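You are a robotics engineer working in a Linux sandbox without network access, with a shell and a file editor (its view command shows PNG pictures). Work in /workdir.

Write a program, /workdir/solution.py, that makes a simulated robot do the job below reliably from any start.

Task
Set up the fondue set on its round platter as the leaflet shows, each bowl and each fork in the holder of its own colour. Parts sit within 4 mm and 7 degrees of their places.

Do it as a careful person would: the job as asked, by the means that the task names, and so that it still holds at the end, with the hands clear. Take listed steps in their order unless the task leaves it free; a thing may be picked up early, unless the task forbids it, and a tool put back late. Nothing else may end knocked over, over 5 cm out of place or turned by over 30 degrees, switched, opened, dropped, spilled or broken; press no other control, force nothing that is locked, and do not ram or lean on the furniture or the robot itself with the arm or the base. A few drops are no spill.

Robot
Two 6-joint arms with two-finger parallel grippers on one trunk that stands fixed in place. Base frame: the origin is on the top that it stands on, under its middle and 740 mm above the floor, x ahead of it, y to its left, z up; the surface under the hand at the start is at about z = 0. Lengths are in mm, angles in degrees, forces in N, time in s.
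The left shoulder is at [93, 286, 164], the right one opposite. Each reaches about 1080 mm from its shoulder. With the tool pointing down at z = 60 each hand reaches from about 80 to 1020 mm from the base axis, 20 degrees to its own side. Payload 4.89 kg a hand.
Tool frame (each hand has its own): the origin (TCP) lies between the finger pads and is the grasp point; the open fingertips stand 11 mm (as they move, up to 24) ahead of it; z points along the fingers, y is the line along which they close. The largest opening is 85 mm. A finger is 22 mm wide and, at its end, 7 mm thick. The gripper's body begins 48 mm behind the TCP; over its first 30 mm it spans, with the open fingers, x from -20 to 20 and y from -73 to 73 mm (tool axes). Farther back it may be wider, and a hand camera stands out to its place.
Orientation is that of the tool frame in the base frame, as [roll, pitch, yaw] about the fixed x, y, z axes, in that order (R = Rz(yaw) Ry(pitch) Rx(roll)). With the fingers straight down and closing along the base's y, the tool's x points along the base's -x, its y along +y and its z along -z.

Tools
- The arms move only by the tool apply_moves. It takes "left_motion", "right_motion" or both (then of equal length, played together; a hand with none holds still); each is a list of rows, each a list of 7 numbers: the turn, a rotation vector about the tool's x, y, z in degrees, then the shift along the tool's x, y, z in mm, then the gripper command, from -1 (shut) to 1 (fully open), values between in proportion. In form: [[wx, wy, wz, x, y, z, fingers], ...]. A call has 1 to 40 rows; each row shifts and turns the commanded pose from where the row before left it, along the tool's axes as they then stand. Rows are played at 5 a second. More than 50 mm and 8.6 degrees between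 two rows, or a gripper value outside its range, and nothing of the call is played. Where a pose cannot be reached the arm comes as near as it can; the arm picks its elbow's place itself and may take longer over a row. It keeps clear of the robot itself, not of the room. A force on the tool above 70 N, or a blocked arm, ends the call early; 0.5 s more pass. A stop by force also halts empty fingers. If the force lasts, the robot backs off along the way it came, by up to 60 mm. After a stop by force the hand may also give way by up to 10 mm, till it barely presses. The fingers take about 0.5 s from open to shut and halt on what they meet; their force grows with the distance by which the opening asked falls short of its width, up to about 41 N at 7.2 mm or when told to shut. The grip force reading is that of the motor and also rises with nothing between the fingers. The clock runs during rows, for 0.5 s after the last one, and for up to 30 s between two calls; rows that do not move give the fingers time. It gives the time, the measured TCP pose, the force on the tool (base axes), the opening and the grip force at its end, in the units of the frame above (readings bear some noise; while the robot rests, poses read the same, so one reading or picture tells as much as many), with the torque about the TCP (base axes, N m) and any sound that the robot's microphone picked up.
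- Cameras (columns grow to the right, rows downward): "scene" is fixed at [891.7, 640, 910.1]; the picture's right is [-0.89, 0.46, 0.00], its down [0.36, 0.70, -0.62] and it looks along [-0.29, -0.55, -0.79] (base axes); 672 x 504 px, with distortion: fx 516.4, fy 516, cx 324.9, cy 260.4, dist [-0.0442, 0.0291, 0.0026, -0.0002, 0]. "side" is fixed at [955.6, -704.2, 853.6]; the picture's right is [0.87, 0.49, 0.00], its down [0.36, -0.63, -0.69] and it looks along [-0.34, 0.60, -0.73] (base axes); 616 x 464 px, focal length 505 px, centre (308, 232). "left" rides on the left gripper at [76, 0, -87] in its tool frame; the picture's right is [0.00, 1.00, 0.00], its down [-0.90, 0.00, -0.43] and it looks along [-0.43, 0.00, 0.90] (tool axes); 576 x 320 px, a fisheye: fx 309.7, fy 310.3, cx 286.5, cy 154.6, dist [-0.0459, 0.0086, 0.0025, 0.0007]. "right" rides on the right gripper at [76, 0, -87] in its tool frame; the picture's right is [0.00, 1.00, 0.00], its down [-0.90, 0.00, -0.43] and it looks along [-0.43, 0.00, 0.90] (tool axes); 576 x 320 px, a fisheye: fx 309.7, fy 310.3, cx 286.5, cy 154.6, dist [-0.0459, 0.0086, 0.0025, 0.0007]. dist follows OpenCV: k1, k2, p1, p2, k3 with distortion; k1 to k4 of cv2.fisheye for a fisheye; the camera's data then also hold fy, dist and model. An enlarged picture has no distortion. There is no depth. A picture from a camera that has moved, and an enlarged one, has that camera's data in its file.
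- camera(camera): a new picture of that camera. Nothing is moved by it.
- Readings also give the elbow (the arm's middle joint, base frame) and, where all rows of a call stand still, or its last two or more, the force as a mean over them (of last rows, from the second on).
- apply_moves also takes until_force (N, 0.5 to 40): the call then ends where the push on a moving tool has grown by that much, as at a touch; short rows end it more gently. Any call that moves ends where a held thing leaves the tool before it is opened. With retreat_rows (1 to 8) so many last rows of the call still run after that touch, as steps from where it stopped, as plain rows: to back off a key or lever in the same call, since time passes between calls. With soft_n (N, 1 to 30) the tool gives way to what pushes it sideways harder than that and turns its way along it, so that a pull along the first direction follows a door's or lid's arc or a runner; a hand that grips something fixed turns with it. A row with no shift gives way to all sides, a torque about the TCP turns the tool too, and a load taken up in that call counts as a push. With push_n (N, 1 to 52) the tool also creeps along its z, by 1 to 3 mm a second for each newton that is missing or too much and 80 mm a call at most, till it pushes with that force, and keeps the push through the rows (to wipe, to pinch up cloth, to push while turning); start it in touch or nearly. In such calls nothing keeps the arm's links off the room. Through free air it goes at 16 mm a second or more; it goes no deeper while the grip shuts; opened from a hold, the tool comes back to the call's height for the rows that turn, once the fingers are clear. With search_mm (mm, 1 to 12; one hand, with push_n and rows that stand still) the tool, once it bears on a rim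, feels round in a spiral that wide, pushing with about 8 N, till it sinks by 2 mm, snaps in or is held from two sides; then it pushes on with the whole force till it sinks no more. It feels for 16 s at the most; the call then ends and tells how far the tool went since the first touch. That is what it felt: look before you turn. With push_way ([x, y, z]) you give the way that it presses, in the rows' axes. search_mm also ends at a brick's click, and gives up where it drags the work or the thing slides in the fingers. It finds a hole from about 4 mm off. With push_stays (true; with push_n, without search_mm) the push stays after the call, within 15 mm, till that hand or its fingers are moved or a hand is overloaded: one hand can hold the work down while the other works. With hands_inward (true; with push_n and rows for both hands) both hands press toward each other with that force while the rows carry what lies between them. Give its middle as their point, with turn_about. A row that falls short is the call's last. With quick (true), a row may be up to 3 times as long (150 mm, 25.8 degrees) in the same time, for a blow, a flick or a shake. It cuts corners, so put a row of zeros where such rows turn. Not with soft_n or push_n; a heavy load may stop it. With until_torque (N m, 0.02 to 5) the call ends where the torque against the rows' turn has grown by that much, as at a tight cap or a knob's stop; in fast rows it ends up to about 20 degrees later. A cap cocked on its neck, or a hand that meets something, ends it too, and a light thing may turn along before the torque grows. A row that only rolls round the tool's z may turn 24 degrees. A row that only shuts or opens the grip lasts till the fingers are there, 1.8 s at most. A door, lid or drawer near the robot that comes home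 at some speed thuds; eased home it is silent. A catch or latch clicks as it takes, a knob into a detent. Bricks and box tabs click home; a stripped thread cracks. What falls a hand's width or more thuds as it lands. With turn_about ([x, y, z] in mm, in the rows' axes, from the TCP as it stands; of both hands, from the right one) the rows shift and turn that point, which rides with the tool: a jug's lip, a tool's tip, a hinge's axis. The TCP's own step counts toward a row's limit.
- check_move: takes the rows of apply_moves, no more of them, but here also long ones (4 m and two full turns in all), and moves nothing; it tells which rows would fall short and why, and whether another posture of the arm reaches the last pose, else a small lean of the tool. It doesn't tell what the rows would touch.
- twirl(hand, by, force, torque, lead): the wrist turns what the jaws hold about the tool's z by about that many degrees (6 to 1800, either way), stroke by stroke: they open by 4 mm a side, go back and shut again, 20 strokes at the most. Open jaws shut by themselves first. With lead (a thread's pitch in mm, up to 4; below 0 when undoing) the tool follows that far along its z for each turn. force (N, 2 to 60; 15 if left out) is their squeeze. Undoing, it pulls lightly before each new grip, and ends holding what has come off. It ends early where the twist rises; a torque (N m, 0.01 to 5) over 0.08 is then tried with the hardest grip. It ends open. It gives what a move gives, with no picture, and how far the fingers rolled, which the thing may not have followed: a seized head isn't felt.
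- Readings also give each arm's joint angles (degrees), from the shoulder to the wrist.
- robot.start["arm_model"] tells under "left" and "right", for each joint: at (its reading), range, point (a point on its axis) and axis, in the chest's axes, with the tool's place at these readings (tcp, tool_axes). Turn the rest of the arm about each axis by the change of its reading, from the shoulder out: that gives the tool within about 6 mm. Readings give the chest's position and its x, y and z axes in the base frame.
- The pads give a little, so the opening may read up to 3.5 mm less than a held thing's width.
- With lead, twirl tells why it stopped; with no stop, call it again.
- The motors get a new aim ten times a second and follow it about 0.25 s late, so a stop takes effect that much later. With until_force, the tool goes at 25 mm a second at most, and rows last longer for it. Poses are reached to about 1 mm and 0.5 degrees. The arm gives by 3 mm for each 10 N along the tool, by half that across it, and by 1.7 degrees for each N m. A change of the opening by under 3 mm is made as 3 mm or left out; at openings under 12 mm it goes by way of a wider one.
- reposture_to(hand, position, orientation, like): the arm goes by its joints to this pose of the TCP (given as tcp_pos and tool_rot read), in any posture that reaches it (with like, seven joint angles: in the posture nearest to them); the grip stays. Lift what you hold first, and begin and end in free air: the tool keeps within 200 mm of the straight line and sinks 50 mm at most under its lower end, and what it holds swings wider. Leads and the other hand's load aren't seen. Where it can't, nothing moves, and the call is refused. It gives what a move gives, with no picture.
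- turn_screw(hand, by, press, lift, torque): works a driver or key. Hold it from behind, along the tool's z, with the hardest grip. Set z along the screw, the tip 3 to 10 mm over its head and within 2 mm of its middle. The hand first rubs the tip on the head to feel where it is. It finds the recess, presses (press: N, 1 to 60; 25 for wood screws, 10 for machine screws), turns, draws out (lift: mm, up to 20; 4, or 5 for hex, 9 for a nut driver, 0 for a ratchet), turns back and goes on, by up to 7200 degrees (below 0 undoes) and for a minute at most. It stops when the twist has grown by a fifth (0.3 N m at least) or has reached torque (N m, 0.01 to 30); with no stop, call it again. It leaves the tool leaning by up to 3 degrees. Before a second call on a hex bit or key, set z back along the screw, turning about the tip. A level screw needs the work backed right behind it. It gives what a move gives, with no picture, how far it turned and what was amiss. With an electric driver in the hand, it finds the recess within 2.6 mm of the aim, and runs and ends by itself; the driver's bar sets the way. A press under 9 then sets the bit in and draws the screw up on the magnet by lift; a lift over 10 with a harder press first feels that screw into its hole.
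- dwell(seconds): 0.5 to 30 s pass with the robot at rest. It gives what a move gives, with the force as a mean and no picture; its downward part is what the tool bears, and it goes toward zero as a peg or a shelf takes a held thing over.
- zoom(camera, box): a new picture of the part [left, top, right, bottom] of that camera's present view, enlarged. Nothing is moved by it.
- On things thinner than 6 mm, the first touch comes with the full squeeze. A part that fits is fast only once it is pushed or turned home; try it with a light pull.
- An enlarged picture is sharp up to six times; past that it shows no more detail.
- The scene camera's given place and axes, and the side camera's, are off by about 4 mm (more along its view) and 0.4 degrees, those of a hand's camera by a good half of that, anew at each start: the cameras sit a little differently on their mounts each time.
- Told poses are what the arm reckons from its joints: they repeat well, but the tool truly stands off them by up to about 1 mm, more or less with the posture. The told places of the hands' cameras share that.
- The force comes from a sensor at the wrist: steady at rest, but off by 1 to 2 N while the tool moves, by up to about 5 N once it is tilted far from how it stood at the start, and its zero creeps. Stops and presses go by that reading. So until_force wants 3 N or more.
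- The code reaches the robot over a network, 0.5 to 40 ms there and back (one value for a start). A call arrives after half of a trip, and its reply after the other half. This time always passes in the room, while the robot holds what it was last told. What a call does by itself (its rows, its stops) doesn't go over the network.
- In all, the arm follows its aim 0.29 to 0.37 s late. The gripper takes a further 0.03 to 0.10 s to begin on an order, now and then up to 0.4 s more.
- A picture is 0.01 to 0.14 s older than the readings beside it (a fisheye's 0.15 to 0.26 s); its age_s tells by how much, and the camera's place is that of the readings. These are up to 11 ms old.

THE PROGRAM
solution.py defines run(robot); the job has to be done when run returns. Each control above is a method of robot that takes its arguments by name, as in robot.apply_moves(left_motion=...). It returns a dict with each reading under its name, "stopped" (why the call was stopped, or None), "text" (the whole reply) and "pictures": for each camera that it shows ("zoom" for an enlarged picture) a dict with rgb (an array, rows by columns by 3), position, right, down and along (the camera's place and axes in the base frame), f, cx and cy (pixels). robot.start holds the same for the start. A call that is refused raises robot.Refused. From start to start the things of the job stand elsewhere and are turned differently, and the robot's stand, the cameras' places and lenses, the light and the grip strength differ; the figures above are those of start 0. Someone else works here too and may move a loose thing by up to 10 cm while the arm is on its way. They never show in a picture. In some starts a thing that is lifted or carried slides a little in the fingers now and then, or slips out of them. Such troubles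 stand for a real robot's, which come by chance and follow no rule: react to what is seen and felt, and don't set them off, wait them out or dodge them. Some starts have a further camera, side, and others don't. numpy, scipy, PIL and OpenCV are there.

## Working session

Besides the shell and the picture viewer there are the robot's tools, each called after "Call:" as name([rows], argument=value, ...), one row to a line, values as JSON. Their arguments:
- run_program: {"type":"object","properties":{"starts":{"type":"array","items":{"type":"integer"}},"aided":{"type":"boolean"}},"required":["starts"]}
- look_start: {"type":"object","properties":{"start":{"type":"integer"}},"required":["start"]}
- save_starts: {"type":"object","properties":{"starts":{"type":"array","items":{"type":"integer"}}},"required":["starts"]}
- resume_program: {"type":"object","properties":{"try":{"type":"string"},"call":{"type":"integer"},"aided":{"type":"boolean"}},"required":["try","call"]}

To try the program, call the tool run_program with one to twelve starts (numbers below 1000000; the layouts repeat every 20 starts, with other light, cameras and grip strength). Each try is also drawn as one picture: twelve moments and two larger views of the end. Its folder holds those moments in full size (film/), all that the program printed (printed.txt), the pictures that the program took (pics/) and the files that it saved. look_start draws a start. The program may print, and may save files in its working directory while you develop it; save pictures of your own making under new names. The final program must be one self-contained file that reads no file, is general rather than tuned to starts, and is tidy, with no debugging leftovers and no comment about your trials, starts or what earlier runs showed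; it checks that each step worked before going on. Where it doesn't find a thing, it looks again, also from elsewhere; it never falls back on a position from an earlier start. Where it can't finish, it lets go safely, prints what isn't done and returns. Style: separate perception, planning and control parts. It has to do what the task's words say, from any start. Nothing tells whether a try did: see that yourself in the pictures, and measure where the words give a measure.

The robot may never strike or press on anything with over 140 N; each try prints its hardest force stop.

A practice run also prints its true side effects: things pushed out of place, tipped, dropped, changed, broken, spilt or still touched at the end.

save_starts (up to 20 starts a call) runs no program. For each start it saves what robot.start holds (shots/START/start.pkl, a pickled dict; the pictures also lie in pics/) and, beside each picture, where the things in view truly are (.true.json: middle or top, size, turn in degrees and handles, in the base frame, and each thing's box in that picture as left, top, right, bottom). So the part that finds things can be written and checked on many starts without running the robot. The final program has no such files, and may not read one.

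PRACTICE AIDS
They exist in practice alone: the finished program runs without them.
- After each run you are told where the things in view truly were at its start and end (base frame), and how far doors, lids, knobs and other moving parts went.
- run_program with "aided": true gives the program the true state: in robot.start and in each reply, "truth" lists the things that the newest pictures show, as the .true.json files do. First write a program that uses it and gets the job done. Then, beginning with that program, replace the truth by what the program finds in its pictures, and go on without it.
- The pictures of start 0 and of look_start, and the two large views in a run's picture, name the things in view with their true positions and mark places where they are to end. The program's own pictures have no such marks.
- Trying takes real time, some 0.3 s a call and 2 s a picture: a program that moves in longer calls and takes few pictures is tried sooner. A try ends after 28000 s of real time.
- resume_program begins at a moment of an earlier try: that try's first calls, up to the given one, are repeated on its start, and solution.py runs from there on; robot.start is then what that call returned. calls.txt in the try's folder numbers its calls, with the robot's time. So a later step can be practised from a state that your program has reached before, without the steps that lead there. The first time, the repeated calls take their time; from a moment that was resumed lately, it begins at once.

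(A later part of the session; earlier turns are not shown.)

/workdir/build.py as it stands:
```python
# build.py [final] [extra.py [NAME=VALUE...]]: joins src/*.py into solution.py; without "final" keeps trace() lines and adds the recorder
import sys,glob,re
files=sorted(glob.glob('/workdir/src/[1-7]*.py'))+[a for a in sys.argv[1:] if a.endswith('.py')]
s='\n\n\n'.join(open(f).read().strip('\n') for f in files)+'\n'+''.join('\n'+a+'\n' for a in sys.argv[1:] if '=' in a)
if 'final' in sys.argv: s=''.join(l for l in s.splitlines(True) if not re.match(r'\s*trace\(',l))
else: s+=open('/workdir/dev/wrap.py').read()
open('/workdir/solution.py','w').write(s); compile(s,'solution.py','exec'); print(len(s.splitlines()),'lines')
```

```bash
cd /workdir && head -c 29000 src/3_perception.py
```

```text
# =============================================================================
# Perception: pictures, and fitting the shapes to them
# =============================================================================

def edge_field(image):
    """Thin edge ridges as (cos, sin) of twice their normal's angle, of strength 0 to 1."""
    across, along = (cv2.Sobel(image, cv2.CV_32F, *order) / 8 for order in ((1, 0), (0, 1)))
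    xx, yy, xy = (across * across).sum(2), (along * along).sum(2), (across * along).sum(2)
    peak = cv2.dilate(np.sqrt(xx + yy), np.ones((3, 3), np.uint8)) + 1e-3
    weight = np.sqrt(xx + yy) / (peak ** 2 * (peak + 6))
    return np.dstack([(xx - yy) * weight, 2 * xy * weight])


def brightening(image, width):
    """Which way and how steeply the picture gets lighter over about this many pixels, of strength 0 to 1."""
    light = cv2.GaussianBlur(np.log(image[..., 0] + 6), (0, 0), width) * 0.375 * float(np.hypot(width, 1.2))
    slope = np.dstack([cv2.Sobel(light, cv2.CV_32F, *order) for order in ((1, 0), (0, 1))])
    return slope / np.sqrt(1 + (slope ** 2).sum(2, keepdims=True))


def sample(image, pixels):
    """The image at an array of (column, row) pixels; zero outside it."""
    grid = np.asarray(pixels, np.float32).reshape(-1, pixels.shape[-2], 2)
    values = cv2.remap(image, grid, None, cv2.INTER_LINEAR, borderMode=cv2.BORDER_CONSTANT)
    return values.reshape(pixels.shape[:-1] + image.shape[2:])


def camera_pose(picture):
    u, _, vt = np.linalg.svd(np.array([picture[k] for k in ("right", "down", "along")], float).T)
    return frame(picture["position"], u @ vt)


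class View:
    """An undistorted picture, with the poses of its camera and of the hand that carries it."""

    def __init__(self, picture, tool, mount, opening=None, white=(200, 200, 200)):
        self.image = cv2.GaussianBlur(np.asarray(picture["rgb"], np.float32), (0, 0), 0.9)
        self.size = np.array(self.image.shape[1::-1])
        self.focal = float(picture["f"])
        self.centre = np.array([picture["cx"], picture["cy"]], float) - 0.5
        self.tool, self.mount, self.opening, self.white = tool, mount, opening, white
        self._fields, self._paints = {}, {}

    def seen_from(self, axes):
        """The same view with its poses given in another frame."""
        twin = copy(self)
        twin.tool = inv(axes) @ self.tool
        return twin

    @property
    def camera(self):
        return self.tool @ self.mount

    @property
    def eye(self):
        return self.camera[:3, 3]

    def project(self, points):
        local = carry(inv(self.camera), points)
        return local[..., :2] / np.maximum(local[..., 2:], 1e-3) * self.focal + self.centre

    def scale(self, point):
        """Pixels for each mm at this point."""
        return self.focal / max(carry(inv(self.camera), point)[2], 30)

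    def shows(self, points):
        """Whether each point is inside the picture and not behind the fingers."""
        pixels = self.project(points)
        inside = ((pixels > 3) & (pixels < self.size - 4)).all(-1)
        if self.opening is None:
            return inside
        return inside & ~hand_blocks(carry(inv(self.tool), points), self.mount[:3, 3], self.opening)

    @cached_property
    def free(self):
        """A mask of the pixels that show the table rather than the fingers."""
        grid = np.stack(np.meshgrid(*(np.arange(2, n, 5) for n in self.size)), -1)
        rays = np.dstack([(grid - self.centre) / self.focal, np.ones(grid.shape[:2])])
        far = carry(self.mount, 300 * rays.reshape(-1, 3))
        hidden = hand_blocks(far, self.mount[:3, 3], self.opening).reshape(grid.shape[:2])
        hidden = cv2.dilate(hidden.astype(np.float32), np.ones((3, 3), np.uint8))
        return 1 - cv2.resize(hidden, tuple(self.size))

    def edges_at(self, pixels, blur, signed):
        """The edge field, or if signed the brightening, at these pixels, widened to about blur pixels."""
        level = max(0, round(2 * np.log2(blur)))
        width, cell = 2 ** (level / 2), 2 ** max(0, (level - 1) // 2)
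        if (level, signed) not in self._fields:
            edges = brightening(self.image, width)[::cell, ::cell] if signed else edge_field(self.image)
            if level and not signed:
                edges = cv2.GaussianBlur(edges, (0, 0), np.sqrt(width ** 2 - 1))[::cell, ::cell] * width
                edges /= np.maximum(1, norm(edges, axis=2, keepdims=True))
            self._fields[level, signed] = np.int16(edges * 10000)
        return sample(self._fields[level, signed], pixels / np.float32(cell)) * np.float32(1e-4)

    def paint(self, name):
        """How much each pixel has this colour, from 0 to 1."""
        if name not in self._paints:
            hue, saturation, value = cv2.split(cv2.cvtColor(self.image / np.float32(self.white), cv2.COLOR_RGB2HSV))
            shades = [np.min([(width - np.abs(wrap(hue - centre))) / 50, saturation - pale, vivid - saturation,
                              value - dim, bright - value], axis=0)
                      for centre, width, pale, vivid, dim, bright in PAINTS[name]]
            self._paints[name] = np.uint8(255 * np.clip(10 * np.max(shades, axis=0) + 0.5, 0, 1))
        return self._paints[name] / np.float32(255)


def white_of(views):
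    """The colour that grey things have in these views."""
    pixels = np.concatenate([view.image[::6, ::6][view.free[::6, ::6] > 0.99] for view in views])
    pixels = pixels[(pixels.max(1) < 245) & (pixels.max(1) > np.percentile(pixels.max(1), 40))]
    saturation = np.ptp(pixels, axis=1) / pixels.max(1)
    low, high = np.percentile(saturation, [3, 20])
    return np.median(pixels[(saturation >= low) & (saturation <= high)], axis=0)


def painted(views, rings, pose):
    """The share of these rings (colour, r, z) that the views show in their colour."""
    shares = [np.zeros(1)]
    for view, (colour, r, z) in product(views, rings):
        points = carry(pose, revolve(r, z, r / 4))
        shares.append(sample(view.paint(colour), view.project(points))[view.shows(points)])
    return float(np.concatenate(shares).mean())


class Outline:
    """The edges of a model that one view shows: points, and normals in the picture."""

    def __init__(self, view, model, pose, others=()):
        self.view, self.signed = view, model[0][0].black
        solids, points, ways, plain = placed(model, pose), [], [], []
        for solid, at in solids:
            edge, way = solid.edges(carry(inv(at), view.eye))
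            points.append(carry(at, edge))
            ways.append(way @ at[:3, :3].T)
            plain.append(np.full(len(edge), solid.plain))
        points, ways, plain = map(np.concatenate, (points, ways, plain))
        seen = view.shows(points)
        points, ways, plain = points[seen], ways[seen], plain[seen]
        for index, (solid, at) in enumerate(solids + list(others)):
            behind = plain & (solid.plain and index < len(solids))
            local, eye = carry(inv(at), points), carry(inv(at), view.eye)
            seen = np.ones(len(points), bool)
            seen[behind] = ~solid.blocks(local[behind], eye, behind=True)
            seen[~behind] = ~solid.blocks(local[~behind], eye)
            points, ways, plain = points[seen], ways[seen], plain[seen]
        self.points = carry(inv(pose), points)
        way = view.project(points + 0.1 * ways) - view.project(points)
        self.normals = way[:, ::-1] * [1, -1] / (norm(way, axis=1, keepdims=True) + 1e-9)
        outward = view.project(points) - view.project(carry(pose, (0, 0, model[0][0].height / 2)))
        self.normals[(self.normals * outward).sum(1) < 0] *= -1
        self.scale = view.scale(points.mean(0)) if len(points) else 1.0

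    def pixels(self, poses, every=1):
        local = (inv(self.view.camera) @ poses)[:, :3].astype(np.float32)
        local = local[..., :3] @ self.points[::every].T.astype(np.float32) + local[..., 3:]
        pixels = local[:, :2] * (np.float32(self.view.focal) / np.maximum(local[:, 2:], 1))
        return pixels.transpose(0, 2, 1) + self.view.centre.astype(np.float32)

    def match(self, poses, blur, most=120):
        """How well edges run under the outline in each pose: about 0 (none) to 1."""
        every = 1 + len(self.points) // most
        found = self.view.edges_at(self.pixels(poses, every), blur * self.scale, self.signed)
        x, y = self.normals[::every].T
        wanted = np.stack([x, y] if self.signed else [x * x - y * y, 2 * x * y], 1).astype(np.float32)
        return found.reshape(len(poses), -1) @ wanted.ravel() / len(x)

    def slopes(self, pose, pivot):
        """How far each point moves along its normal for a unit step of the pose."""
        pixels = self.pixels(nudged(pose, 0.5 * np.vstack([np.eye(6), -np.eye(6)]), pivot))
        return ((pixels[:6] - pixels[6:]) * self.normals).sum(2).T / self.scale

    def misses(self, pose, gate):
        """The distance from each point to the nearest edge along its normal, and its weight."""
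        reach = max(gate * self.scale, 1.2)
        steps = np.arange(-np.ceil(reach) - 1, np.ceil(reach) + 1.1, 0.5)
        probes = self.pixels(pose[None])[0][:, None] + steps[:, None] * self.normals[:, None]
        colours = sample(self.view.image, probes)
        change, steps = norm(colours[:, 2:] - colours[:, :-2], axis=2), steps[2:-2]
        before, here, after = change[:, :-2], change[:, 1:-1], change[:, 2:]
        merit = ((here >= after) & (here > before)) * np.sqrt(here) * np.exp(-(steps / reach) ** 2)
        best = np.arange(len(probes)), merit.argmax(1)
        before, here, after = before[best], here[best], after[best]
        finer = 0.25 * (before - after) / np.minimum(before - 2 * here + after, -1e-6)
        weight = (merit[best] > 0) * here ** 2 / (here ** 2 + 16)
        return (steps[best[1]] + np.clip(finer, -0.5, 0.5)) / self.scale, weight


@dataclass
class Fit:
    pose: np.ndarray
    score: float = 0.0
    scores: list = field(default_factory=list)
    edges: int = 0
    paint: float = 0.0

    @property
    def merit(self):
        return self.score + 0.6 * self.paint

    @property
    def evidence(self):
        """How much of the pictures it explains; unlike the score, this favours the fit that shows more edges."""
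        return self.edges * (self.score - 0.25)


def outlines(views, model, pose, others):
    found = [Outline(view, model, pose, others) for view in views]
    return [outline for outline in found if len(outline.points) >= 15]


def rate(views, model, pose, others=(), blur=0.4):
    """How well the views bear out the model in this pose."""
    seen = outlines(views, model, pose, others)
    scores = [float(outline.match(pose[None], blur, 1000)[0]) for outline in seen]
    weights = [len(outline.points) for outline in seen]
    return Fit(pose, np.average(scores, weights=weights) if seen else 0.0, scores, sum(weights))


def search(seen, pose, pivot, spread, count):
    """The step within the spread that matches best, by sampling from coarse to fine."""
    random = np.random.default_rng(0)
    weights = np.array([len(outline.points) for outline in seen], float)
    slopes = np.vstack([outline.slopes(pose, pivot) for outline in seen])
    stiffness = slopes.T @ slopes / len(slopes)
    steps = random.uniform(-1, 1, (count, 6)) * spread
    steps[:count // 4] *= random.uniform(0, 1, (count // 4, 1))
    pixel = 1 / max(outline.scale for outline in seen)
    coarse = np.clip(np.sqrt(np.diag(stiffness) @ spread ** 2) / 8, 0.8, 6.0)
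    for blur in np.geomspace(max(coarse, pixel), max(0.35, 0.7 * pixel), 7):
        poses = nudged(pose, steps, pivot)
        scores = weights @ [outline.match(poses, blur) for outline in seen] / weights.sum()
        order = np.argsort(0.02 * ((steps / spread) ** 2).sum(1) - scores)
        best = steps[order[:40]]
        scatter = inv(stiffness / (0.5 * blur) ** 2 + np.diag(9 / spread ** 2))
        noise = random.standard_normal((1200, 6)) @ np.linalg.cholesky(scatter).T
        steps = np.vstack([best, np.clip(np.repeat(best, 30, 0) + noise, -spread, spread)])
    return best[0]


def fit(views, model, pose, spread, others=(), pivot=(0, 0, 0), axes=np.eye(4), count=5000):
    """Finds the model near the pose.

    spread: how far it may be shifted along and turned about the three axes (those
    of the frame axes); pivot: the model's point about which it turns.
    """
    spread = np.maximum(np.array(spread, float), 1e-3)
    moved = [view.seen_from(axes) for view in views]
    start, others = inv(axes) @ pose, placed(others, inv(axes))
    pivot = carry(start, pivot)
    seen = outlines(moved, model, start, others)
    if not seen:
        return Fit(pose)
    step = search(seen, start, pivot, spread, count)
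    for gates in ((0.9, 0.7), (0.6, 0.5, 0.5)):
        seen = outlines(moved, model, nudged(start, step, pivot)[0], others)
        for gate in gates:
            now = nudged(start, step, pivot)[0]
            stiffness, pull = np.diag(9 / spread ** 2), -9 * step / spread ** 2
            for outline in seen:
                slopes = outline.slopes(now, pivot + step[:3])
                miss, weight = outline.misses(now, gate)
                noise = 0.3 + 0.7 / outline.scale
                weight = weight / (1 + (miss / (0.5 * gate + 0.3 / outline.scale)) ** 2) / noise ** 2
                stiffness = stiffness + slopes.T @ (slopes * weight[:, None])
                pull = pull + slopes.T @ (weight * miss)
            step = step + np.linalg.solve(stiffness, pull)
    found = rate(moved, model, nudged(start, step, pivot)[0], others)
    return replace(found, pose=axes @ found.pose)


class Overview:
    """A stretch of the table as several views from above show it, laid onto level planes."""
    CELL = 1.25

    def __init__(self, views, low=(230, -600), high=(820, 600)):
        self.views, self.low = views, np.array(low, float)
        self.size = tuple(int(n) for n in np.subtract(high, low) / self.CELL)
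        self._edges = {}

    def _merge(self, images, z, treat=lambda layer: layer):
        """The sum of the images laid onto the plane at z, and how many show each place."""
        plane = np.array([[self.CELL, 0, self.low[0]], [0, self.CELL, self.low[1]], [0, 0, z], [0, 0, 1]])
        total = count = 0
        for view, image in zip(self.views, images):
            lens = np.array([[view.focal, 0, view.centre[0]], [0, view.focal, view.centre[1]], [0, 0, 1]])
            layer, free = (cv2.warpPerspective(each, lens @ inv(view.camera)[:3] @ plane, self.size,
                                               flags=cv2.INTER_LINEAR | cv2.WARP_INVERSE_MAP)
                           for each in (image, view.free))
            free = cv2.erode(free, np.ones((5, 5), np.uint8))
            total, count = total + np.atleast_3d(treat(layer)) * free[..., None], count + free
        return total, count

    def _ring(self, radii, slack):
        half = int((max(radii) + 2 * slack) / self.CELL) + 1
        x, y = np.meshgrid(*[np.arange(-half, half + 1, dtype=np.float32) * self.CELL] * 2)
        r = np.hypot(x, y) + 1e-3
        ring = sum(np.exp(-0.5 * ((r - radius) / slack) ** 2) / radius for radius in radii)
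        return ring / ring.sum(), x / r, y / r

    @staticmethod
    def _filter(image, kernel):
        return cv2.filter2D(image, -1, kernel, borderType=cv2.BORDER_CONSTANT)

    def rims(self, radii, z, slack=2.0):
        """For each place, how well edges match circles of these radii round it at height z."""
        if z not in self._edges:
            self._edges = dict(list(self._edges.items())[-1:])
            self._edges[z] = self._merge([view.image for view in self.views], z, edge_field)
        edges, count = self._edges[z]
        ring, x, y = self._ring(radii, slack)
        votes = self._filter(edges[..., 0], ring * (x * x - y * y)) + self._filter(edges[..., 1], ring * 2 * x * y)
        return votes / np.maximum(self._filter(count, ring), 1.3)

    def paint(self, rings, support):
        """For each place, how well colours match these rings (colour, r, z) round it."""
        votes = 0
        for colour, r, z in rings:
            total, count = self._merge([view.paint(colour) for view in self.views], support + z)
            ring = self._ring([r], 1.2)[0]
            votes = votes + self._filter(total[..., 0], ring) / np.maximum(self._filter(count, ring), 1.3)
        return votes / len(rings)

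    def bars(self, colour, length, z):
        """For each place, how well it is the middle of a narrow bar of this colour, lying at height z."""
        total, count = self._merge([view.paint(colour) for view in self.views], z)
        shares = total[..., 0] / np.maximum(count, 1.3)
        half = int((length / 2 + 16) / self.CELL)
        x, y = np.meshgrid(*[np.arange(-half, half + 1) * self.CELL] * 2)
        votes = []
        for angle in np.radians(np.arange(0, 180, 12)):
            along, across = np.abs([x * np.cos(angle) + y * np.sin(angle), y * np.cos(angle) - x * np.sin(angle)])
            core, flanks = ((along < length / 2) & (np.abs(across - offset) < 3) for offset in (0, 14))
            votes.append(self._filter(shares, core / core.sum() - flanks / flanks.sum()))
        return np.max(votes, axis=0)

    def value(self, votes, points):
        return sample(votes, (points[..., :2] - self.low) / self.CELL)

    def peaks(self, votes, gap):
        """The places of the best votes, best first and at least gap apart."""
        votes = votes.copy()
        for _ in range(40):
            row, column = np.unravel_index(votes.argmax(), votes.shape)
            if votes[row, column] < 0.15:
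                return
            yield self.low + self.CELL * np.array([column, row])
            cv2.circle(votes, (int(column), int(row)), int(gap / self.CELL), 0, -1)


def find_platter(overview):
    """The platter's pose, from its round edge and the pattern of its holders."""
    votes = overview.rims([PLATTER_RADIUS], PLATTER_TOP, 3) + overview.rims([31.3], PLATTER_TOP + 6, 2.5)
    holders = [(overview.rims([27.3], PLATTER_TOP + 6, 2.5), RING_PLACES),
               (overview.rims([7], PLATTER_TOP + 12, 2.5), SOCKET_PLACES)]
    fits = []
    for centre in islice(overview.peaks(votes, 30), 2):
        poses = np.array([shift(*centre) @ turn(z=angle) for angle in range(360)])
        merit = sum(overview.value(rims, (poses[:, None] @ places)[..., 3]).mean(1) for rims, places in holders)
        fits.append(fit(overview.views, PLATTER, poses[merit.argmax()], (8, 8, 0, 0, 0, 4)))
    best = max(fits, key=lambda found: found.score, default=None)
    return best.pose if best and best.score > 0.18 else None


def find_parts(overview, kind, paint, allowed, supports, others=(), most=3):
    """Fits of a part that stands at one of these heights, at the places where the overview suggests it."""
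    votes = np.max([overview.paint(paint, z) + (overview.rims(kind.rims, z + kind.height) * 2 if kind.rims else 0)
                    for z in supports], axis=0)
    low, high = min(supports), max(supports)
    model = CAP if kind.model is FORK else kind.model
    leans = (0,) if kind.stand else (0, 35) if kind.radius < 30 else (0, 9, 25) if others else (0, 9)
    rise, spin, pivot = (high - low) / 2 + 4, 10 if kind.period else 0, (0, 0, paint[-1][2])
    fits = []
    for centre in islice(filter(allowed, overview.peaks(votes, 18)), most):
        pose = shift(*centre, (low + high) / 2 + 2)
        if kind.period:
            pose = best_turn(overview.views, kind.model, shift(*centre, high), kind.period)
        found = max((fit(overview.views, model, pose, (7, 7, rise, lean, lean, spin), others, pivot) for lean in leans),
                    key=lambda found: found.score - 0.03 * (tilt(found.pose) > 0.1))
        found.paint = painted(overview.views, paint, found.pose)
        fits.append(found)
    return fits


def find_near(views, kind, paint, pose, others):
    """Fits of a part at this pose and close to it."""
    spin = 5 * bool(kind.period)
    fits = [fit(views, kind.model, pose, spread, others, (0, 0, kind.depth / 2), count=9000)
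            for spread in ((2, 2, 1, 8, 8, spin), (6, 6, 8, 10, 10, spin))]
    for found in fits:
        found.paint = painted(views, paint, found.pose)
    return fits


def best_slope(views, model, level, middle):
    """The pose of a lying part, a little turned and sloped from this level one, that matches the views best."""
    poses = np.array([level @ turn(x=yaw) @ turn(y=slope) @ shift(z=-middle)
                      for yaw, slope in product((-3, 0, 3), range(-18, 19, 6))])
    seen = outlines(views, model, poses[len(poses) // 2], ())
    scores = sum((outline.match(poses, 2.5) for outline in seen), np.zeros(len(poses))) / (len(seen) + 1)
    return Fit(poses[scores.argmax()], scores.max())


def weaker_end(views, model, pose, middle, others):
    """The score of the end of a part that matches less; a mere edge of a mat can pass for only one of them."""
    ends = [[0.0], [0.0]]
    for outline, upper in product(outlines(views, model, pose, others), (False, True)):
        end, kept = copy(outline), (outline.points[:, 2] > middle) == upper
        end.points, end.normals = outline.points[kept], outline.normals[kept]
        ends[upper] += list(end.match(pose[None], 0.4, 1000)) * kept.sum() if kept.any() else []
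    return min(map(np.mean, ends))


def find_fallen(overview, kind, colour, allowed, others, supports, most=4):
    """Fits of a part that lies on its side or upside down, level or propped on something."""
    views, (low, high) = overview.views, kind.bar or (0, kind.height)
    model, middle, heights = kind.shown(turn(y=90)), (low + high) / 2, np.add(supports, kind.radius)
    if kind.bar:
        rings = [(colour, 2, z) for z in np.linspace(low, high, 6)[1:-1]]
        layers = [overview.bars(colour, high - low, z) for z in heights]
    else:
        rings = [(colour, share * kind.radius, middle) for share in (0.55, 0.75)]
        layers = [overview.paint(rings, z - middle) + 4 * overview.rims([kind.radius - 3, middle], z, 3)
                  for z in heights]
    fits = []
    for centre in islice(filter(allowed, overview.peaks(np.max(layers, axis=0), 25)), most):
        if kind.bar:
            z = heights[np.argmax([overview.value(layer, centre[None]) for layer in layers])]
            ways = product([z], range(0, 360, 9), (90, 55) if z > 40 else (90,))
        else:
            ways = product(heights, range(0, 360, 20), (90,))
        guesses = [best_slope(views, model, shift(*centre, z) @ turn(z=angle) @ turn(y=slant), middle)
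                   for z, angle, slant in ways]
        poses = [guess.pose for guess in sorted(guesses, key=lambda guess: -guess.score)[:3]]
        poses += [] if kind.bar else [kind.reversed(shift(*centre, np.mean(supports)))]
        for pose in poses:
            spread = (12, 6, 10, 5, 8, 0) if kind.bar else (9, 9, 12, 10, 10, 0)
            found = fit(views, model, pose, spread, others, (0, 0, middle), pose)
            if not kind.bar and tilt(found.pose) < 130:
                found.score = min(found.score, 1.5 * weaker_end(views, kind.model, found.pose, middle, others))
            fits.append(replace(found, paint=painted(views, rings, found.pose)))
    return fits


def either_way(views, kind, paint, found, others):
    """The better of a fit and the one with its ends exchanged; a top that faces the camera has to show its colour."""
    def weight(each):
        facing = [view for view in views if carry(inv(each.pose), view.eye)[2] > kind.height + 20]
        share = painted(facing, paint, each.pose) if facing else 0.4
        return each.evidence + 100 * min(share - 0.4, 0.3 * bool(kind.flank)) + 8 * (each is found)

    pose = kind.reversed(found.pose)
    other = fit(views, kind.model, pose, (5, 5, 9, 10, 10, 0), others, (0, 0, kind.height / 2), pose, 9000)
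    trace("  either way", pt(found.pose), found.score, weight(found), pt(other.pose), other.score, weight(other))
    return max(found, other, key=weight)


def close_fit(views, kind, paint, pose, others, upset):
    """A loose part's pose from close views; one that stands level is set square on its support."""
    pivot, spin = (0, 0, kind.paint[-1][2]), 8 * bool(kind.period)
    lean = 9 if kind.stand else 20 if kind.radius < 30 else 6
    if kind.shown(pose) is LYING_LEG:
        found = fit(views, LYING_LEG, pose, (20, 14, 20, 8, 22, 0), others, (0, 0, kind.height / 2), pose, 20000)
        return max(found, rate(views, LEG, found.pose, others), key=lambda each: min(each.scores, default=0))
    found = fit(views, kind.shown(pose), pose, (8, 8, 8, lean, lean, spin), others, pivot, pose, 9000)
    if upset and kind.waists and not kind.stand:
        found = either_way(views, kind, paint, found, others)
    if tilt(found.pose) > 3 or kind.model is FORK:
        return found
    x, y, z = carry(found.pose, pivot) - pivot
    support = min((0, MAT_TOP + bool(kind.stand), PLATTER_TOP), key=lambda height: abs(height - z))
    z, rise = (support, 0) if abs(support - z) < 2.5 else (z, 2)
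    level = shift(x, y, z) @ turn(z=heading(found.pose))
    return fit(views, kind.shown(pose), level, (2, 2, rise, 0, 0, spin / 4), others, pivot, count=500)


def swung_fork(view, held):
    """A held fork's pose in the tool frame, swung between the pads to where its neck shows."""
    swings = np.outer(np.arange(-12, 12, 0.1), [0, 0, 0, *view.tool[:3, 1]])
    poses = nudged(view.tool @ held, swings, carry(view.tool, (0, 0, 10)))
    for neck in outlines([view], NECK, view.tool @ held, ()):
        scores = neck.match(poses, 0.4)
        trace("  held fork", (inv(view.tool) @ poses[scores.argmax()] - held)[:3, 3], scores.max())
        if scores.max() > 0.25:
            return inv(view.tool) @ poses[scores.argmax()]
    return held


def held_pose(views, kind, held):
    """A held part's pose in the tool frame: about as it was, or else slid and turned between the pads."""
    tool, pivot = views[0].tool, carry(inv(held), (0, 0, 12))
    spreads = (((1.5, 3, 1.5, 2, 1, 1.5), (6, 3, 14, 4, 12, 3)) if kind.wall else
               ((1.5, 3, 1.5, 0.5, 3 if kind.stand else 1, 0), (6, 3, 14, 1, 12, 0)))
    still, slid = (fit(views, kind.model, tool @ held, spread, (), pivot, tool) for spread in spreads)
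    trace("  held", *[x for f in (still, slid) for x in (carry(inv(tool) @ f.pose, pivot) - (0, 0, 12), rotation_vector(inv(tool) @ f.pose @ inv(held)), f.score)])
    return inv(tool) @ (slid if slid.score > still.score + 0.04 else still).pose


def seated_fit(view, kind, paint, seat, others):
    """The fit of a part that the view shows in its seat; None if it is not there or sits askew."""
    spin = 5 * bool(kind.period)
    if kind.lean:
        seated = fit([view], kind.model, seat, (3.5, 3.5, 1, 9, 9, 0), others, (0, 0, kind.depth / 2), count=9000)
        askew = tilt(seated.pose) > kind.slant
    else:
        seated, free = (fit([view], kind.model, seat, spread, others, (0, 0, paint[-1][2]))
                        for spread in ((3.5, 3.5, 1, 0, 0, spin), (7, 7, 9, 12, 12, spin)))
        trace("  free", pt(inv(seat) @ free.pose), free.score)
        askew = free.score > seated.score + 0.12
    share = painted([view], paint, seated.pose)
    trace("  verify", pt(inv(seat) @ seated.pose), seated.score, share)
    return seated if seated.score > 0.22 and share > 0.4 and not askew else None


def best_turn(views, model, pose, period):
    """The turn about its own axis at which a part's handles or eyes match best."""
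    return max((pose @ turn(z=angle) for angle in np.arange(0, period, 4)),
               key=lambda turned: rate(views, model, turned, blur=2.0).score)


def find_board(views, corners, guesses, spread):
    """The corners of a flat thing near one of these poses, as a list with one entry or none."""
    best = max((fit(views, board(corners), guess, spread) for guess in guesses),
               key=lambda found: found.score * len(found.scores) ** 0.5)
    trace("  board", pt(best.pose), best.score)
    return [carry(best.pose, corners)] if best.score > 0.2 else []


def find_leaflet(views, platter):
    """The leaflet on its stand, looked for between the platter and the robot."""
    guesses = [shift(platter[0, 3] - back, platter[1, 3] + aside)
               for back, aside in product((100, 220), (-300, -150, 0, 150, 300))]
    return find_board(views, LEAFLET_CORNERS, guesses, (70, 90, 0, 0, 0, 25))


def find_mats(views, platter):
    """The mats that the parts come on, looked for on both sides of the platter."""
    guesses = [[shift(platter[0, 3] + ahead, platter[1, 3] + side) for ahead in (-50, 0, 50)] for side in (-320, 320)]
    return [mat for poses in guesses for mat in find_board(views, MAT_CORNERS, poses, (35, 50, 0, 0, 0, 8))]


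def holder_colours(views, platter, places, r, z):
    """The colour of the holder at each of these pla
```

```bash
cd /workdir && tail -c +29001 src/3_perception.py
```

```text
ces, each colour being used once."""
    shares = [[painted(views, [(colour, r, z)], platter @ at) for colour in COLOURS] for at in places]
    return [COLOURS[index] for index in linear_sum_assignment(shares, maximize=True)[1]]


def hand_eye(views, platter):
    """Corrects a hand camera's mount so that its views agree on one platter pose."""
    marks = np.array([carry(at, (0, 0, solid.height)) for solid, at in PLATTER[1:]])
    pivot, sightings = platter[:3, 3], []
    for view in views:
        found = fit([view], PLATTER, platter, (10, 10, 7, 1.5, 1.5, 2.5), pivot=(0, 0, 40), count=12000)
        shown = view.shows(carry(found.pose, marks))
        if found.score > 0.25 and shown.sum() >= 5:
            sightings.append((view, marks[shown], view.project(carry(found.pose, marks[shown]))))
    if len(sightings) < len(views) - 1:
        return None
    told = views[0].mount

    def unpack(x):
        return (told @ nudged(np.eye(4), x[:6], np.zeros(3))[0],
                nudged(platter, [x[6], x[7], 0, 0, 0, x[8]], pivot)[0])

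    def errors(x):
        mount, pose = unpack(x)
        misses = [0.1 * x[:6] / [3, 3, 3, 0.5, 0.5, 0.5]]
        for view, points, pixels in sightings:
            view.mount = mount
            misses.append((view.project(carry(pose, points)) - pixels).ravel() / view.scale(pivot))
        return np.concatenate(misses)

    solution = least_squares(errors, np.zeros(9), loss="soft_l1", f_scale=0.3)
    return unpack(solution.x) if np.percentile(np.abs(solution.fun), 90) < 0.8 else None
```

```bash
cd /workdir && python3 build.py
```

```text
2123 lines
```

Call:
run_program(starts=[413,414,415,400])

```text
start 413: the program ran to its end; ended at 1247 s after 615 calls; force stops 0; side effects: none; picture: runs/053_start413/film.png
truly, at the start (base frame, mm): fondue platter middle [530.0, 5.0, 41.0], turned 90.0 degrees; burner cup middle [423.0, -208.0, 29.0], turned 90.0 degrees; fuel gel tin middle [510.0, -205.0, 23.0], turned 90.0 degrees; burner crown middle [669.0, -465.0, 15.0], turned -24.0 degrees; trivet leg middle [680.0, 292.0, 59.0], turned 90.0 degrees; trivet leg middle [680.0, 338.0, 59.0], turned 90.0 degrees; trivet leg middle [680.0, 384.0, 59.0], turned 90.0 degrees; trivet ring middle [633.0, -255.0, 17.0], turned 90.0 degrees; fondue pan middle [475.0, -365.0, 48.0], turned 135.0 degrees; splash guard middle [465.0, 355.0, 25.0], turned 90.0 degrees; sauce bowl middle [507.0, 214.0, 30.0], turned 90.0 degrees; fondue fork middle [629.0, 442.0, 119.0], turned 90.0 degrees; sauce bowl middle [597.0, 340.0, 30.0], turned -127.0 degrees; fondue fork middle [553.0, 442.0, 119.0], turned 90.0 degrees; sauce bowl middle [680.0, 214.0, 30.0], turned 90.0 degrees; fondue fork middle [705.0, 442.0, 119.0], turned 90.0 degrees
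truly, at the end (base frame, mm): fondue platter middle [530.0, 5.0, 41.0], turned 90.0 degrees; burner cup middle [529.0, 5.0, 39.0], turned 61.0 degrees; fuel gel tin middle [528.0, 4.0, 37.0], turned 112.0 degrees; burner crown middle [528.0, 5.0, 58.0], turned 93.0 degrees; trivet leg middle [462.0, 5.0, 69.0], turned 106.0 degrees; trivet leg middle [564.0, -54.0, 69.0], turned -15.0 degrees; trivet leg middle [564.0, 64.0, 69.0], turned -80.0 degrees; trivet ring middle [528.0, 6.0, 109.0], turned 90.0 degrees; fondue pan middle [530.0, 4.0, 144.0], turned -90.0 degrees; splash guard middle [530.0, 5.0, 186.0], turned 59.0 degrees; sauce bowl middle [412.0, 5.0, 40.0], turned -60.0 degrees; fondue fork middle [423.0, -73.0, 130.0], turned 36.0 degrees; sauce bowl middle [494.0, -107.0, 40.0], turned 140.0 degrees; fondue fork middle [573.0, -120.0, 130.0], turned -9.0 degrees; sauce bowl middle [625.0, -64.0, 40.0], turned 69.0 degrees; fondue fork middle [659.0, 11.0, 130.0], turned 60.0 degrees
yellow fork: it does not sit in its place
blue fork: it does not sit in its place
The fondue set is complete.
calls 615 sim 1247.1 cpu 230

start 414: the program ran to its end; ended at 1044 s after 508 calls; force stops 0; side effects: none; picture: runs/053_start414/film.png
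truly, at the start (base frame, mm): fondue platter middle [573.0, 8.0, 41.0], turned 88.0 degrees; burner cup middle [423.0, -208.0, 29.0], turned 90.0 degrees; fuel gel tin middle [510.0, -205.0, 23.0], turned 90.0 degrees; burner crown middle [729.0, -386.0, 15.0], turned -104.0 degrees; trivet leg middle [680.0, 292.0, 59.0], turned 90.0 degrees; trivet leg middle [680.0, 338.0, 59.0], turned 90.0 degrees; trivet leg middle [680.0, 384.0, 59.0], turned 90.0 degrees; trivet ring middle [633.0, -255.0, 17.0], turned 90.0 degrees; fondue pan middle [475.0, -365.0, 48.0], turned 135.0 degrees; splash guard middle [465.0, 355.0, 25.0], turned 90.0 degrees; sauce bowl middle [507.0, 214.0, 30.0], turned 90.0 degrees; fondue fork middle [629.0, 442.0, 119.0], turned 90.0 degrees; sauce bowl middle [585.0, 379.0, 30.0], turned 103.0 degrees; fondue fork middle [553.0, 442.0, 119.0], turned 90.0 degrees; sauce bowl middle [680.0, 214.0, 30.0], turned 90.0 degrees; fondue fork middle [705.0, 442.0, 119.0], turned 90.0 degrees
truly, at the end (base frame, mm): fondue platter middle [573.0, 8.0, 41.0], turned 88.0 degrees; burner cup middle [571.0, 8.0, 39.0], turned 105.0 degrees; fuel gel tin middle [570.0, 7.0, 37.0], turned 108.0 degrees; burner crown middle [571.0, 8.0, 58.0], turned -46.0 degrees; trivet leg middle [505.0, 11.0, 69.0], turned 105.0 degrees; trivet leg middle [604.0, -52.0, 69.0], turned -17.0 degrees; trivet leg middle [609.0, 65.0, 69.0], turned -77.0 degrees; trivet ring middle [571.0, 8.0, 109.0], turned 88.0 degrees; fondue pan middle [572.0, 8.0, 144.0], turned -92.0 degrees; splash guard middle [573.0, 10.0, 186.0], turned 58.0 degrees; sauce bowl middle [455.0, 12.0, 40.0], turned 118.0 degrees; fondue fork middle [463.0, -65.0, 130.0], turned 34.0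 degrees; sauce bowl middle [532.0, -104.0, 40.0], turned 128.0 degrees; fondue fork middle [602.0, -118.0, 130.0], turned 46.0 degrees; sauce bowl middle [665.0, -65.0, 40.0], turned 67.0 degrees; fondue fork middle [702.0, 8.0, 130.0], turned 63.0 degrees
The fondue set is complete.
calls 508 sim 1044.4 cpu 187

start 415: the program ran to its end; ended at 1124 s after 553 calls; force stops 0; side effects: none; picture: runs/053_start415/film.png
truly, at the start (base frame, mm): fondue platter middle [578.0, 7.0, 41.0], turned 92.0 degrees; burner cup middle [413.0, -200.0, 29.0], turned -175.0 degrees; fuel gel tin middle [510.0, -205.0, 23.0], turned 90.0 degrees; burner crown middle [697.0, -389.0, 20.0], turned 113.0 degrees; trivet leg middle [680.0, 292.0, 59.0], turned 90.0 degrees; trivet leg middle [680.0, 338.0, 59.0], turned 90.0 degrees; trivet leg middle [680.0, 384.0, 59.0], turned 90.0 degrees; trivet ring middle [633.0, -255.0, 17.0], turned 90.0 degrees; fondue pan middle [475.0, -365.0, 48.0], turned 135.0 degrees; splash guard middle [492.0, 336.0, 25.0], turned -90.0 degrees; sauce bowl middle [507.0, 214.0, 30.0], turned 90.0 degrees; fondue fork middle [629.0, 442.0, 119.0], turned 90.0 degrees; sauce bowl middle [616.0, 385.0, 30.0], turned 1.0 degrees; fondue fork middle [553.0, 442.0, 119.0], turned 90.0 degrees; sauce bowl middle [680.0, 214.0, 30.0], turned 90.0 degrees; fondue fork middle [705.0, 442.0, 119.0], turned 90.0 degrees
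truly, at the end (base frame, mm): fondue platter middle [578.0, 7.0, 41.0], turned 92.0 degrees; burner cup middle [577.0, 6.0, 39.0], turned -158.0 degrees; fuel gel tin middle [576.0, 6.0, 37.0], turned 104.0 degrees; burner crown middle [576.0, 5.0, 58.0], turned 155.0 degrees; trivet leg middle [510.0, 5.0, 69.0], turned 107.0 degrees; trivet leg middle [614.0, -51.0, 69.0], turned -14.0 degrees; trivet leg middle [610.0, 67.0, 69.0], turned -28.0 degrees; trivet ring middle [576.0, 7.0, 109.0], turned 91.0 degrees; fondue pan middle [578.0, 6.0, 144.0], turned -88.0 degrees; splash guard middle [579.0, 7.0, 186.0], turned -120.0 degrees; sauce bowl middle [460.0, 3.0, 40.0], turned 151.0 degrees; fondue fork middle [473.0, -74.0, 130.0], turned 38.0 degrees; sauce bowl middle [544.0, -107.0, 40.0], turned 14.0 degrees; fondue fork middle [623.0, -117.0, 130.0], turned -27.0 degrees; sauce bowl middle [675.0, -60.0, 40.0], turned 101.0 degrees; fondue fork middle [708.0, 15.0, 130.0], turned 62.0 degrees
yellow fork: it does not sit in its place
The fondue set is complete.
calls 553 sim 1123.9 cpu 208

start 400: the program ran to its end; ended at 982 s after 492 calls; force stops 0; side effects: none; picture: runs/053_start400/film.png
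truly, at the start (base frame, mm): fondue platter middle [537.0, 6.0, 41.0], turned 89.0 degrees; burner cup middle [423.0, -208.0, 29.0], turned 90.0 degrees; fuel gel tin middle [510.0, -205.0, 23.0], turned 90.0 degrees; burner crown middle [677.0, -428.0, 20.0], turned 150.0 degrees; trivet leg middle [680.0, 292.0, 59.0], turned 90.0 degrees; trivet leg middle [680.0, 338.0, 59.0], turned 90.0 degrees; trivet leg middle [680.0, 384.0, 59.0], turned 90.0 degrees; trivet ring middle [633.0, -255.0, 17.0], turned 90.0 degrees; fondue pan middle [475.0, -365.0, 48.0], turned 135.0 degrees; splash guard middle [465.0, 355.0, 25.0], turned 90.0 degrees; sauce bowl middle [507.0, 214.0, 30.0], turned 90.0 degrees; fondue fork middle [629.0, 442.0, 119.0], turned 90.0 degrees; sauce bowl middle [614.0, 351.0, 30.0], turned -41.0 degrees; fondue fork middle [553.0, 442.0, 119.0], turned 90.0 degrees; sauce bowl middle [680.0, 214.0, 30.0], turned 90.0 degrees; fondue fork middle [705.0, 442.0, 119.0], turned 90.0 degrees
truly, at the end (base frame, mm): fondue platter middle [537.0, 6.0, 41.0], turned 89.0 degrees; burner cup middle [537.0, 5.0, 39.0], turned 119.0 degrees; fuel gel tin middle [537.0, 5.0, 37.0], turned 107.0 degrees; burner crown middle [537.0, 5.0, 58.0], turned -172.0 degrees; trivet leg middle [469.0, 7.0, 69.0], turned 104.0 degrees; trivet leg middle [570.0, -53.0, 69.0], turned -16.0 degrees; trivet leg middle [572.0, 65.0, 69.0], turned -76.0 degrees; trivet ring middle [535.0, 6.0, 109.0], turned 89.0 degrees; fondue pan middle [537.0, 6.0, 144.0], turned -91.0 degrees; splash guard middle [536.0, 6.0, 186.0], turned 59.0 degrees; sauce bowl middle [419.0, 8.0, 40.0], turned -61.0 degrees; fondue fork middle [429.0, -70.0, 130.0], turned 35.0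 degrees; sauce bowl middle [499.0, -105.0, 40.0], turned -120.0 degrees; fondue fork middle [569.0, -119.0, 130.0], turned 48.0 degrees; sauce bowl middle [632.0, -65.0, 40.0], turned 68.0 degrees; fondue fork middle [667.0, 11.0, 129.0], turned 59.0 degrees
The fondue set is complete.
calls 492 sim 981.9 cpu 178
```

```bash
cd /workdir; cat dev/t.sh; grep -n "fork" runs/053_start413/trace.txt | grep -E "grip|MISHAP" | cut -c1-140; echo; grep -n "fork" runs/053_start415/trace.txt | grep -E "grip|MISHAP" | cut -c1-140
```

```text
#!/bin/bash
# t.sh run [from-call]
cat /workdir/runs/$1/trace.txt | sed 's/^\[\([0-9]*\) t[0-9]*\]/\1/' | awk -v a=${2:-0} -v b=${3:-99999} '($1+0>=a && $1+0<=b) || $1+0==0' | cut -c1-${W:-140}
221:[335 t669] grip yellow fork (561.1 441.6 203.9 h-0.0 t0.0) 0.0
223:[339 t680] grip yellow fork (561.2 441.6 205.4 h-0.0 t4.9) -5.0
233:[362 t731] MISHAP yellow fork it does not sit in its place
250:[393 t772] grip yellow fork (572.3 -136.1 217.4 h93.0 t7.1) 0.49
252:[397 t800] grip yellow fork (572.9 -136.4 218.3 h93.0 t6.8) -4.51
262:[421 t850] grip red fork (638.1 441.4 207.6 h0.0 t0.0) 0.0
264:[425 t857] grip red fork (637.1 441.5 206.5 h0.0 t5.3) -4.99
274:[448 t908] grip green fork (716.6 440.6 202.4 h0.0 t0.0) 0.0
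276:[452 t920] grip green fork (713.0 441.4 206.5 h0.0 t5.1) -5.0
286:[474 t968] grip purple fork (677.1 441.2 204.4 h0.0 t0.0) 0.0
288:[478 t978] grip purple fork (675.0 441.4 205.8 h-0.0 t4.9) -5.0
298:[500 t1025] grip blue fork (600.3 441.5 207.2 h-0.0 t0.0) 0.0
300:[504 t1035] grip blue fork (599.1 441.7 205.6 h-0.0 t5.0) -5.0
310:[526 t1081] MISHAP blue fork it does not sit in its place
327:[559 t1140] grip blue fork (588.0 128.6 216.4 h12.0 t6.6) 0.12
329:[563 t1148] grip blue fork (587.8 128.7 216.7 h12.0 t6.5) -4.88

219:[332 t655] grip yellow fork (561.3 442.2 204.2 h-0.0 t0.0) 0.0
221:[336 t666] grip yellow fork (561.6 442.6 205.6 h-0.0 t5.0) -5.0
231:[359 t717] MISHAP yellow fork it does not sit in its place
248:[390 t758] grip yellow fork (626.6 -132.1 217.9 h109.6 t7.0) 0.5
250:[394 t787] grip yellow fork (626.6 -131.6 216.7 h109.5 t6.7) -4.52
260:[418 t837] grip red fork (638.8 442.2 207.1 h-0.0 t0.0) 0.0
262:[422 t845] grip red fork (637.1 442.4 207.0 h0.0 t5.0) -5.0
272:[445 t896] grip green fork (716.4 441.7 203.8 h0.0 t0.0) 0.0
274:[449 t908] grip green fork (713.2 442.4 207.0 h-0.0 t5.0) -5.0
284:[471 t956] grip purple fork (676.2 442.1 204.3 h-0.0 t0.0) 0.0
286:[475 t966] grip purple fork (675.7 442.5 206.0 h0.0 t5.0) -5.0
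296:[497 t1013] grip blue fork (600.7 442.3 207.1 h-0.0 t0.0) 0.0
298:[501 t1023] grip blue fork (599.8 442.6 205.8 h-0.0 t5.0) -5.0
```

```bash
cd /workdir && for r in runs/053_start4* runs/043_start3*; do echo $r; grep -E "verify|MISHAP" $r/trace.txt | tail -8 | awk '{printf "%s ", $0} END {print ""}' | sed 's/\[[0-9]* t[0-9]*\]  *verify//g' | cut -c1-420; done
```

```text
runs/053_start400
 (0.0 0.3 0.2 h0.0 t0.0) 0.65 0.96  (0.1 -0.4 -0.3 h-0.1 t0.0) 0.58 0.94  (0.3 0.2 -0.1 h0.0 t0.0) 0.56 0.98  (-1.6 -0.5 -0.0 h-0.0 t3.0) 0.55 0.88  (-1.1 -0.7 -0.0 h-0.0 t2.7) 0.48 0.98  (-0.1 -2.3 0.1 h-0.0 t5.7) 0.5 0.98  (-1.5 0.2 0.1 h0.0 t3.1) 0.54 0.98  (-1.8 -2.3 0.1 h-0.0 t5.6) 0.51 0.98 
runs/053_start413
[362 t731] MISHAP yellow fork it does not sit in its place  (1.2 0.5 0.0 h0.0 t2.8) 0.58 0.92  (-1.0 -0.5 -0.0 h-0.0 t3.0) 0.49 0.98  (-1.4 0.4 -0.0 h0.0 t3.0) 0.54 0.98  (-1.7 -0.6 0.1 h0.0 t4.1) 0.55 0.98  (-3.4 -1.5 0.2 h0.2 t6.6) 0.53 0.98 [526 t1081] MISHAP blue fork it does not sit in its place  (0.3 0.6 0.0 h0.0 t3.0) 0.51 0.98 
runs/053_start414
 (0.1 0.3 0.0 h0.0 t0.0) 0.59 0.96  (0.2 -0.4 0.0 h-0.3 t0.0) 0.57 0.96  (0.1 0.8 -0.4 h0.0 t0.0) 0.55 0.98  (-1.0 -0.5 -0.0 h0.0 t2.8) 0.53 0.67  (-1.0 -0.6 0.0 h-0.0 t2.8) 0.47 0.98  (-0.6 0.3 0.0 h0.0 t2.9) 0.49 0.98  (-1.9 -0.4 0.1 h0.0 t3.8) 0.5 0.98  (-0.2 -2.3 0.1 h-0.0 t5.7) 0.45 0.98 
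runs/053_start415
 (0.1 0.1 -0.2 h0.0 t0.0) 0.54 0.98  (-2.8 1.1 0.2 h-0.2 t6.7) 0.52 0.82 [359 t717] MISHAP yellow fork it does not sit in its place  (0.6 0.4 -0.0 h-0.0 t2.7) 0.55 0.92  (-0.6 -0.7 -0.0 h-0.0 t2.7) 0.47 0.98  (0.9 0.6 -0.0 h-0.0 t2.8) 0.45 0.98  (-1.0 -0.3 0.1 h0.0 t3.7) 0.5 0.98  (-0.7 -2.2 0.1 h-0.0 t5.6) 0.49 0.98 
runs/043_start302
 (-0.3 -0.1 0.0 h0.0 t3.6) 0.49 0.98  (0.6 -1.2 0.1 h0.0 t4.6) 0.48 0.98 [673 t1382] MISHAP red fork it is not where it was seen [768 t1594] MISHAP red fork it is not where it was seen [867 t1813] MISHAP red fork it is not where it was seen [962 t2025] MISHAP red fork it is not where it was seen [1059 t2233] MISHAP red fork it is not where it was seen [1156 t2443] MISHAP red fork it is not where it was seen 
runs/043_start304
 (-0.4 0.9 -0.1 h0.0 t0.0) 0.6 0.96  (0.4 1.0 0.0 h0.1 t0.0) 0.59 0.96  (0.1 0.1 -0.1 h0.0 t0.0) 0.54 0.98  (-1.3 -0.5 -0.0 h-0.0 t2.9) 0.53 0.85  (-0.7 -0.6 -0.0 h0.0 t2.7) 0.46 0.98  (0.3 -2.3 0.1 h0.0 t5.7) 0.49 0.98  (-1.7 0.2 0.1 h0.0 t2.9) 0.51 0.98  (-0.2 -2.3 0.1 h0.0 t5.7) 0.48 0.98 
runs/043_start306
 (-0.2 0.1 0.1 h-0.0 t0.0) 0.62 0.92  (-0.6 -0.0 -0.1 h-1.0 t0.0) 0.57 0.91  (0.0 -0.1 0.0 h0.0 t0.0) 0.55 0.98  (-0.5 1.8 0.1 h0.0 t5.7) 0.53 0.75  (-0.9 1.2 0.1 h-0.0 t5.2) 0.43 0.98  (-1.8 0.0 -0.0 h0.0 t3.5) 0.49 0.98  (-0.3 -2.3 0.2 h-0.0 t5.6) 0.54 0.98  (-1.0 -2.3 0.1 h0.0 t5.6) 0.52 0.98 
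runs/043_start308
 (-0.1 -0.4 0.1 h0.0 t0.0) 0.61 0.96  (0.6 0.5 -0.1 h0.1 t0.0) 0.6 0.96  (0.2 0.4 -0.0 h-0.0 t0.0) 0.55 0.98  (-1.6 1.8 0.1 h-0.0 t5.6) 0.56 0.67  (-0.8 2.0 0.1 h0.0 t5.9) 0.5 0.98  (-1.7 0.1 0.0 h0.0 t3.4) 0.49 0.98  (-0.2 -2.3 0.2 h0.0 t5.6) 0.52 0.98  (0.5 -2.2 0.1 h0.0 t5.6) 0.47 0.98 
runs/043_start310
 (1.1 -0.4 -0.2 h-0.0 t0.0) 0.57 0.98  (-1.2 2.0 0.1 h0.0 t5.6) 0.54 0.56  (-3.9 0.4 0.2 h-0.1 t7.0) 0.49 0.98 [383 t720] MISHAP red fork it does not sit in its place  (0.9 0.9 0.2 h0.0 t4.9) 0.52 0.98  (0.8 0.2 -0.0 h0.0 t3.3) 0.55 0.98  (-0.3 -0.2 0.1 h0.0 t3.9) 0.5 0.98  (-0.2 -2.2 0.1 h-0.0 t5.7) 0.46 0.98 
runs/043_start312
 (-0.2 -0.5 0.2 h0.0 t0.0) 0.62 0.92  (-0.4 -0.2 -0.1 h1.0 t0.0) 0.6 0.87  (0.3 0.7 -0.0 h-0.0 t0.0) 0.57 0.98  (-0.5 -0.4 0.0 h-0.0 t2.6) 0.52 0.83  (-0.9 -0.6 0.0 h-0.0 t2.8) 0.47 0.98  (-1.5 0.5 -0.0 h0.0 t2.9) 0.5 0.98  (-1.6 0.2 0.1 h0.0 t3.0) 0.55 0.98  (-2.1 0.3 0.1 h0.0 t3.1) 0.54 0.98 
```

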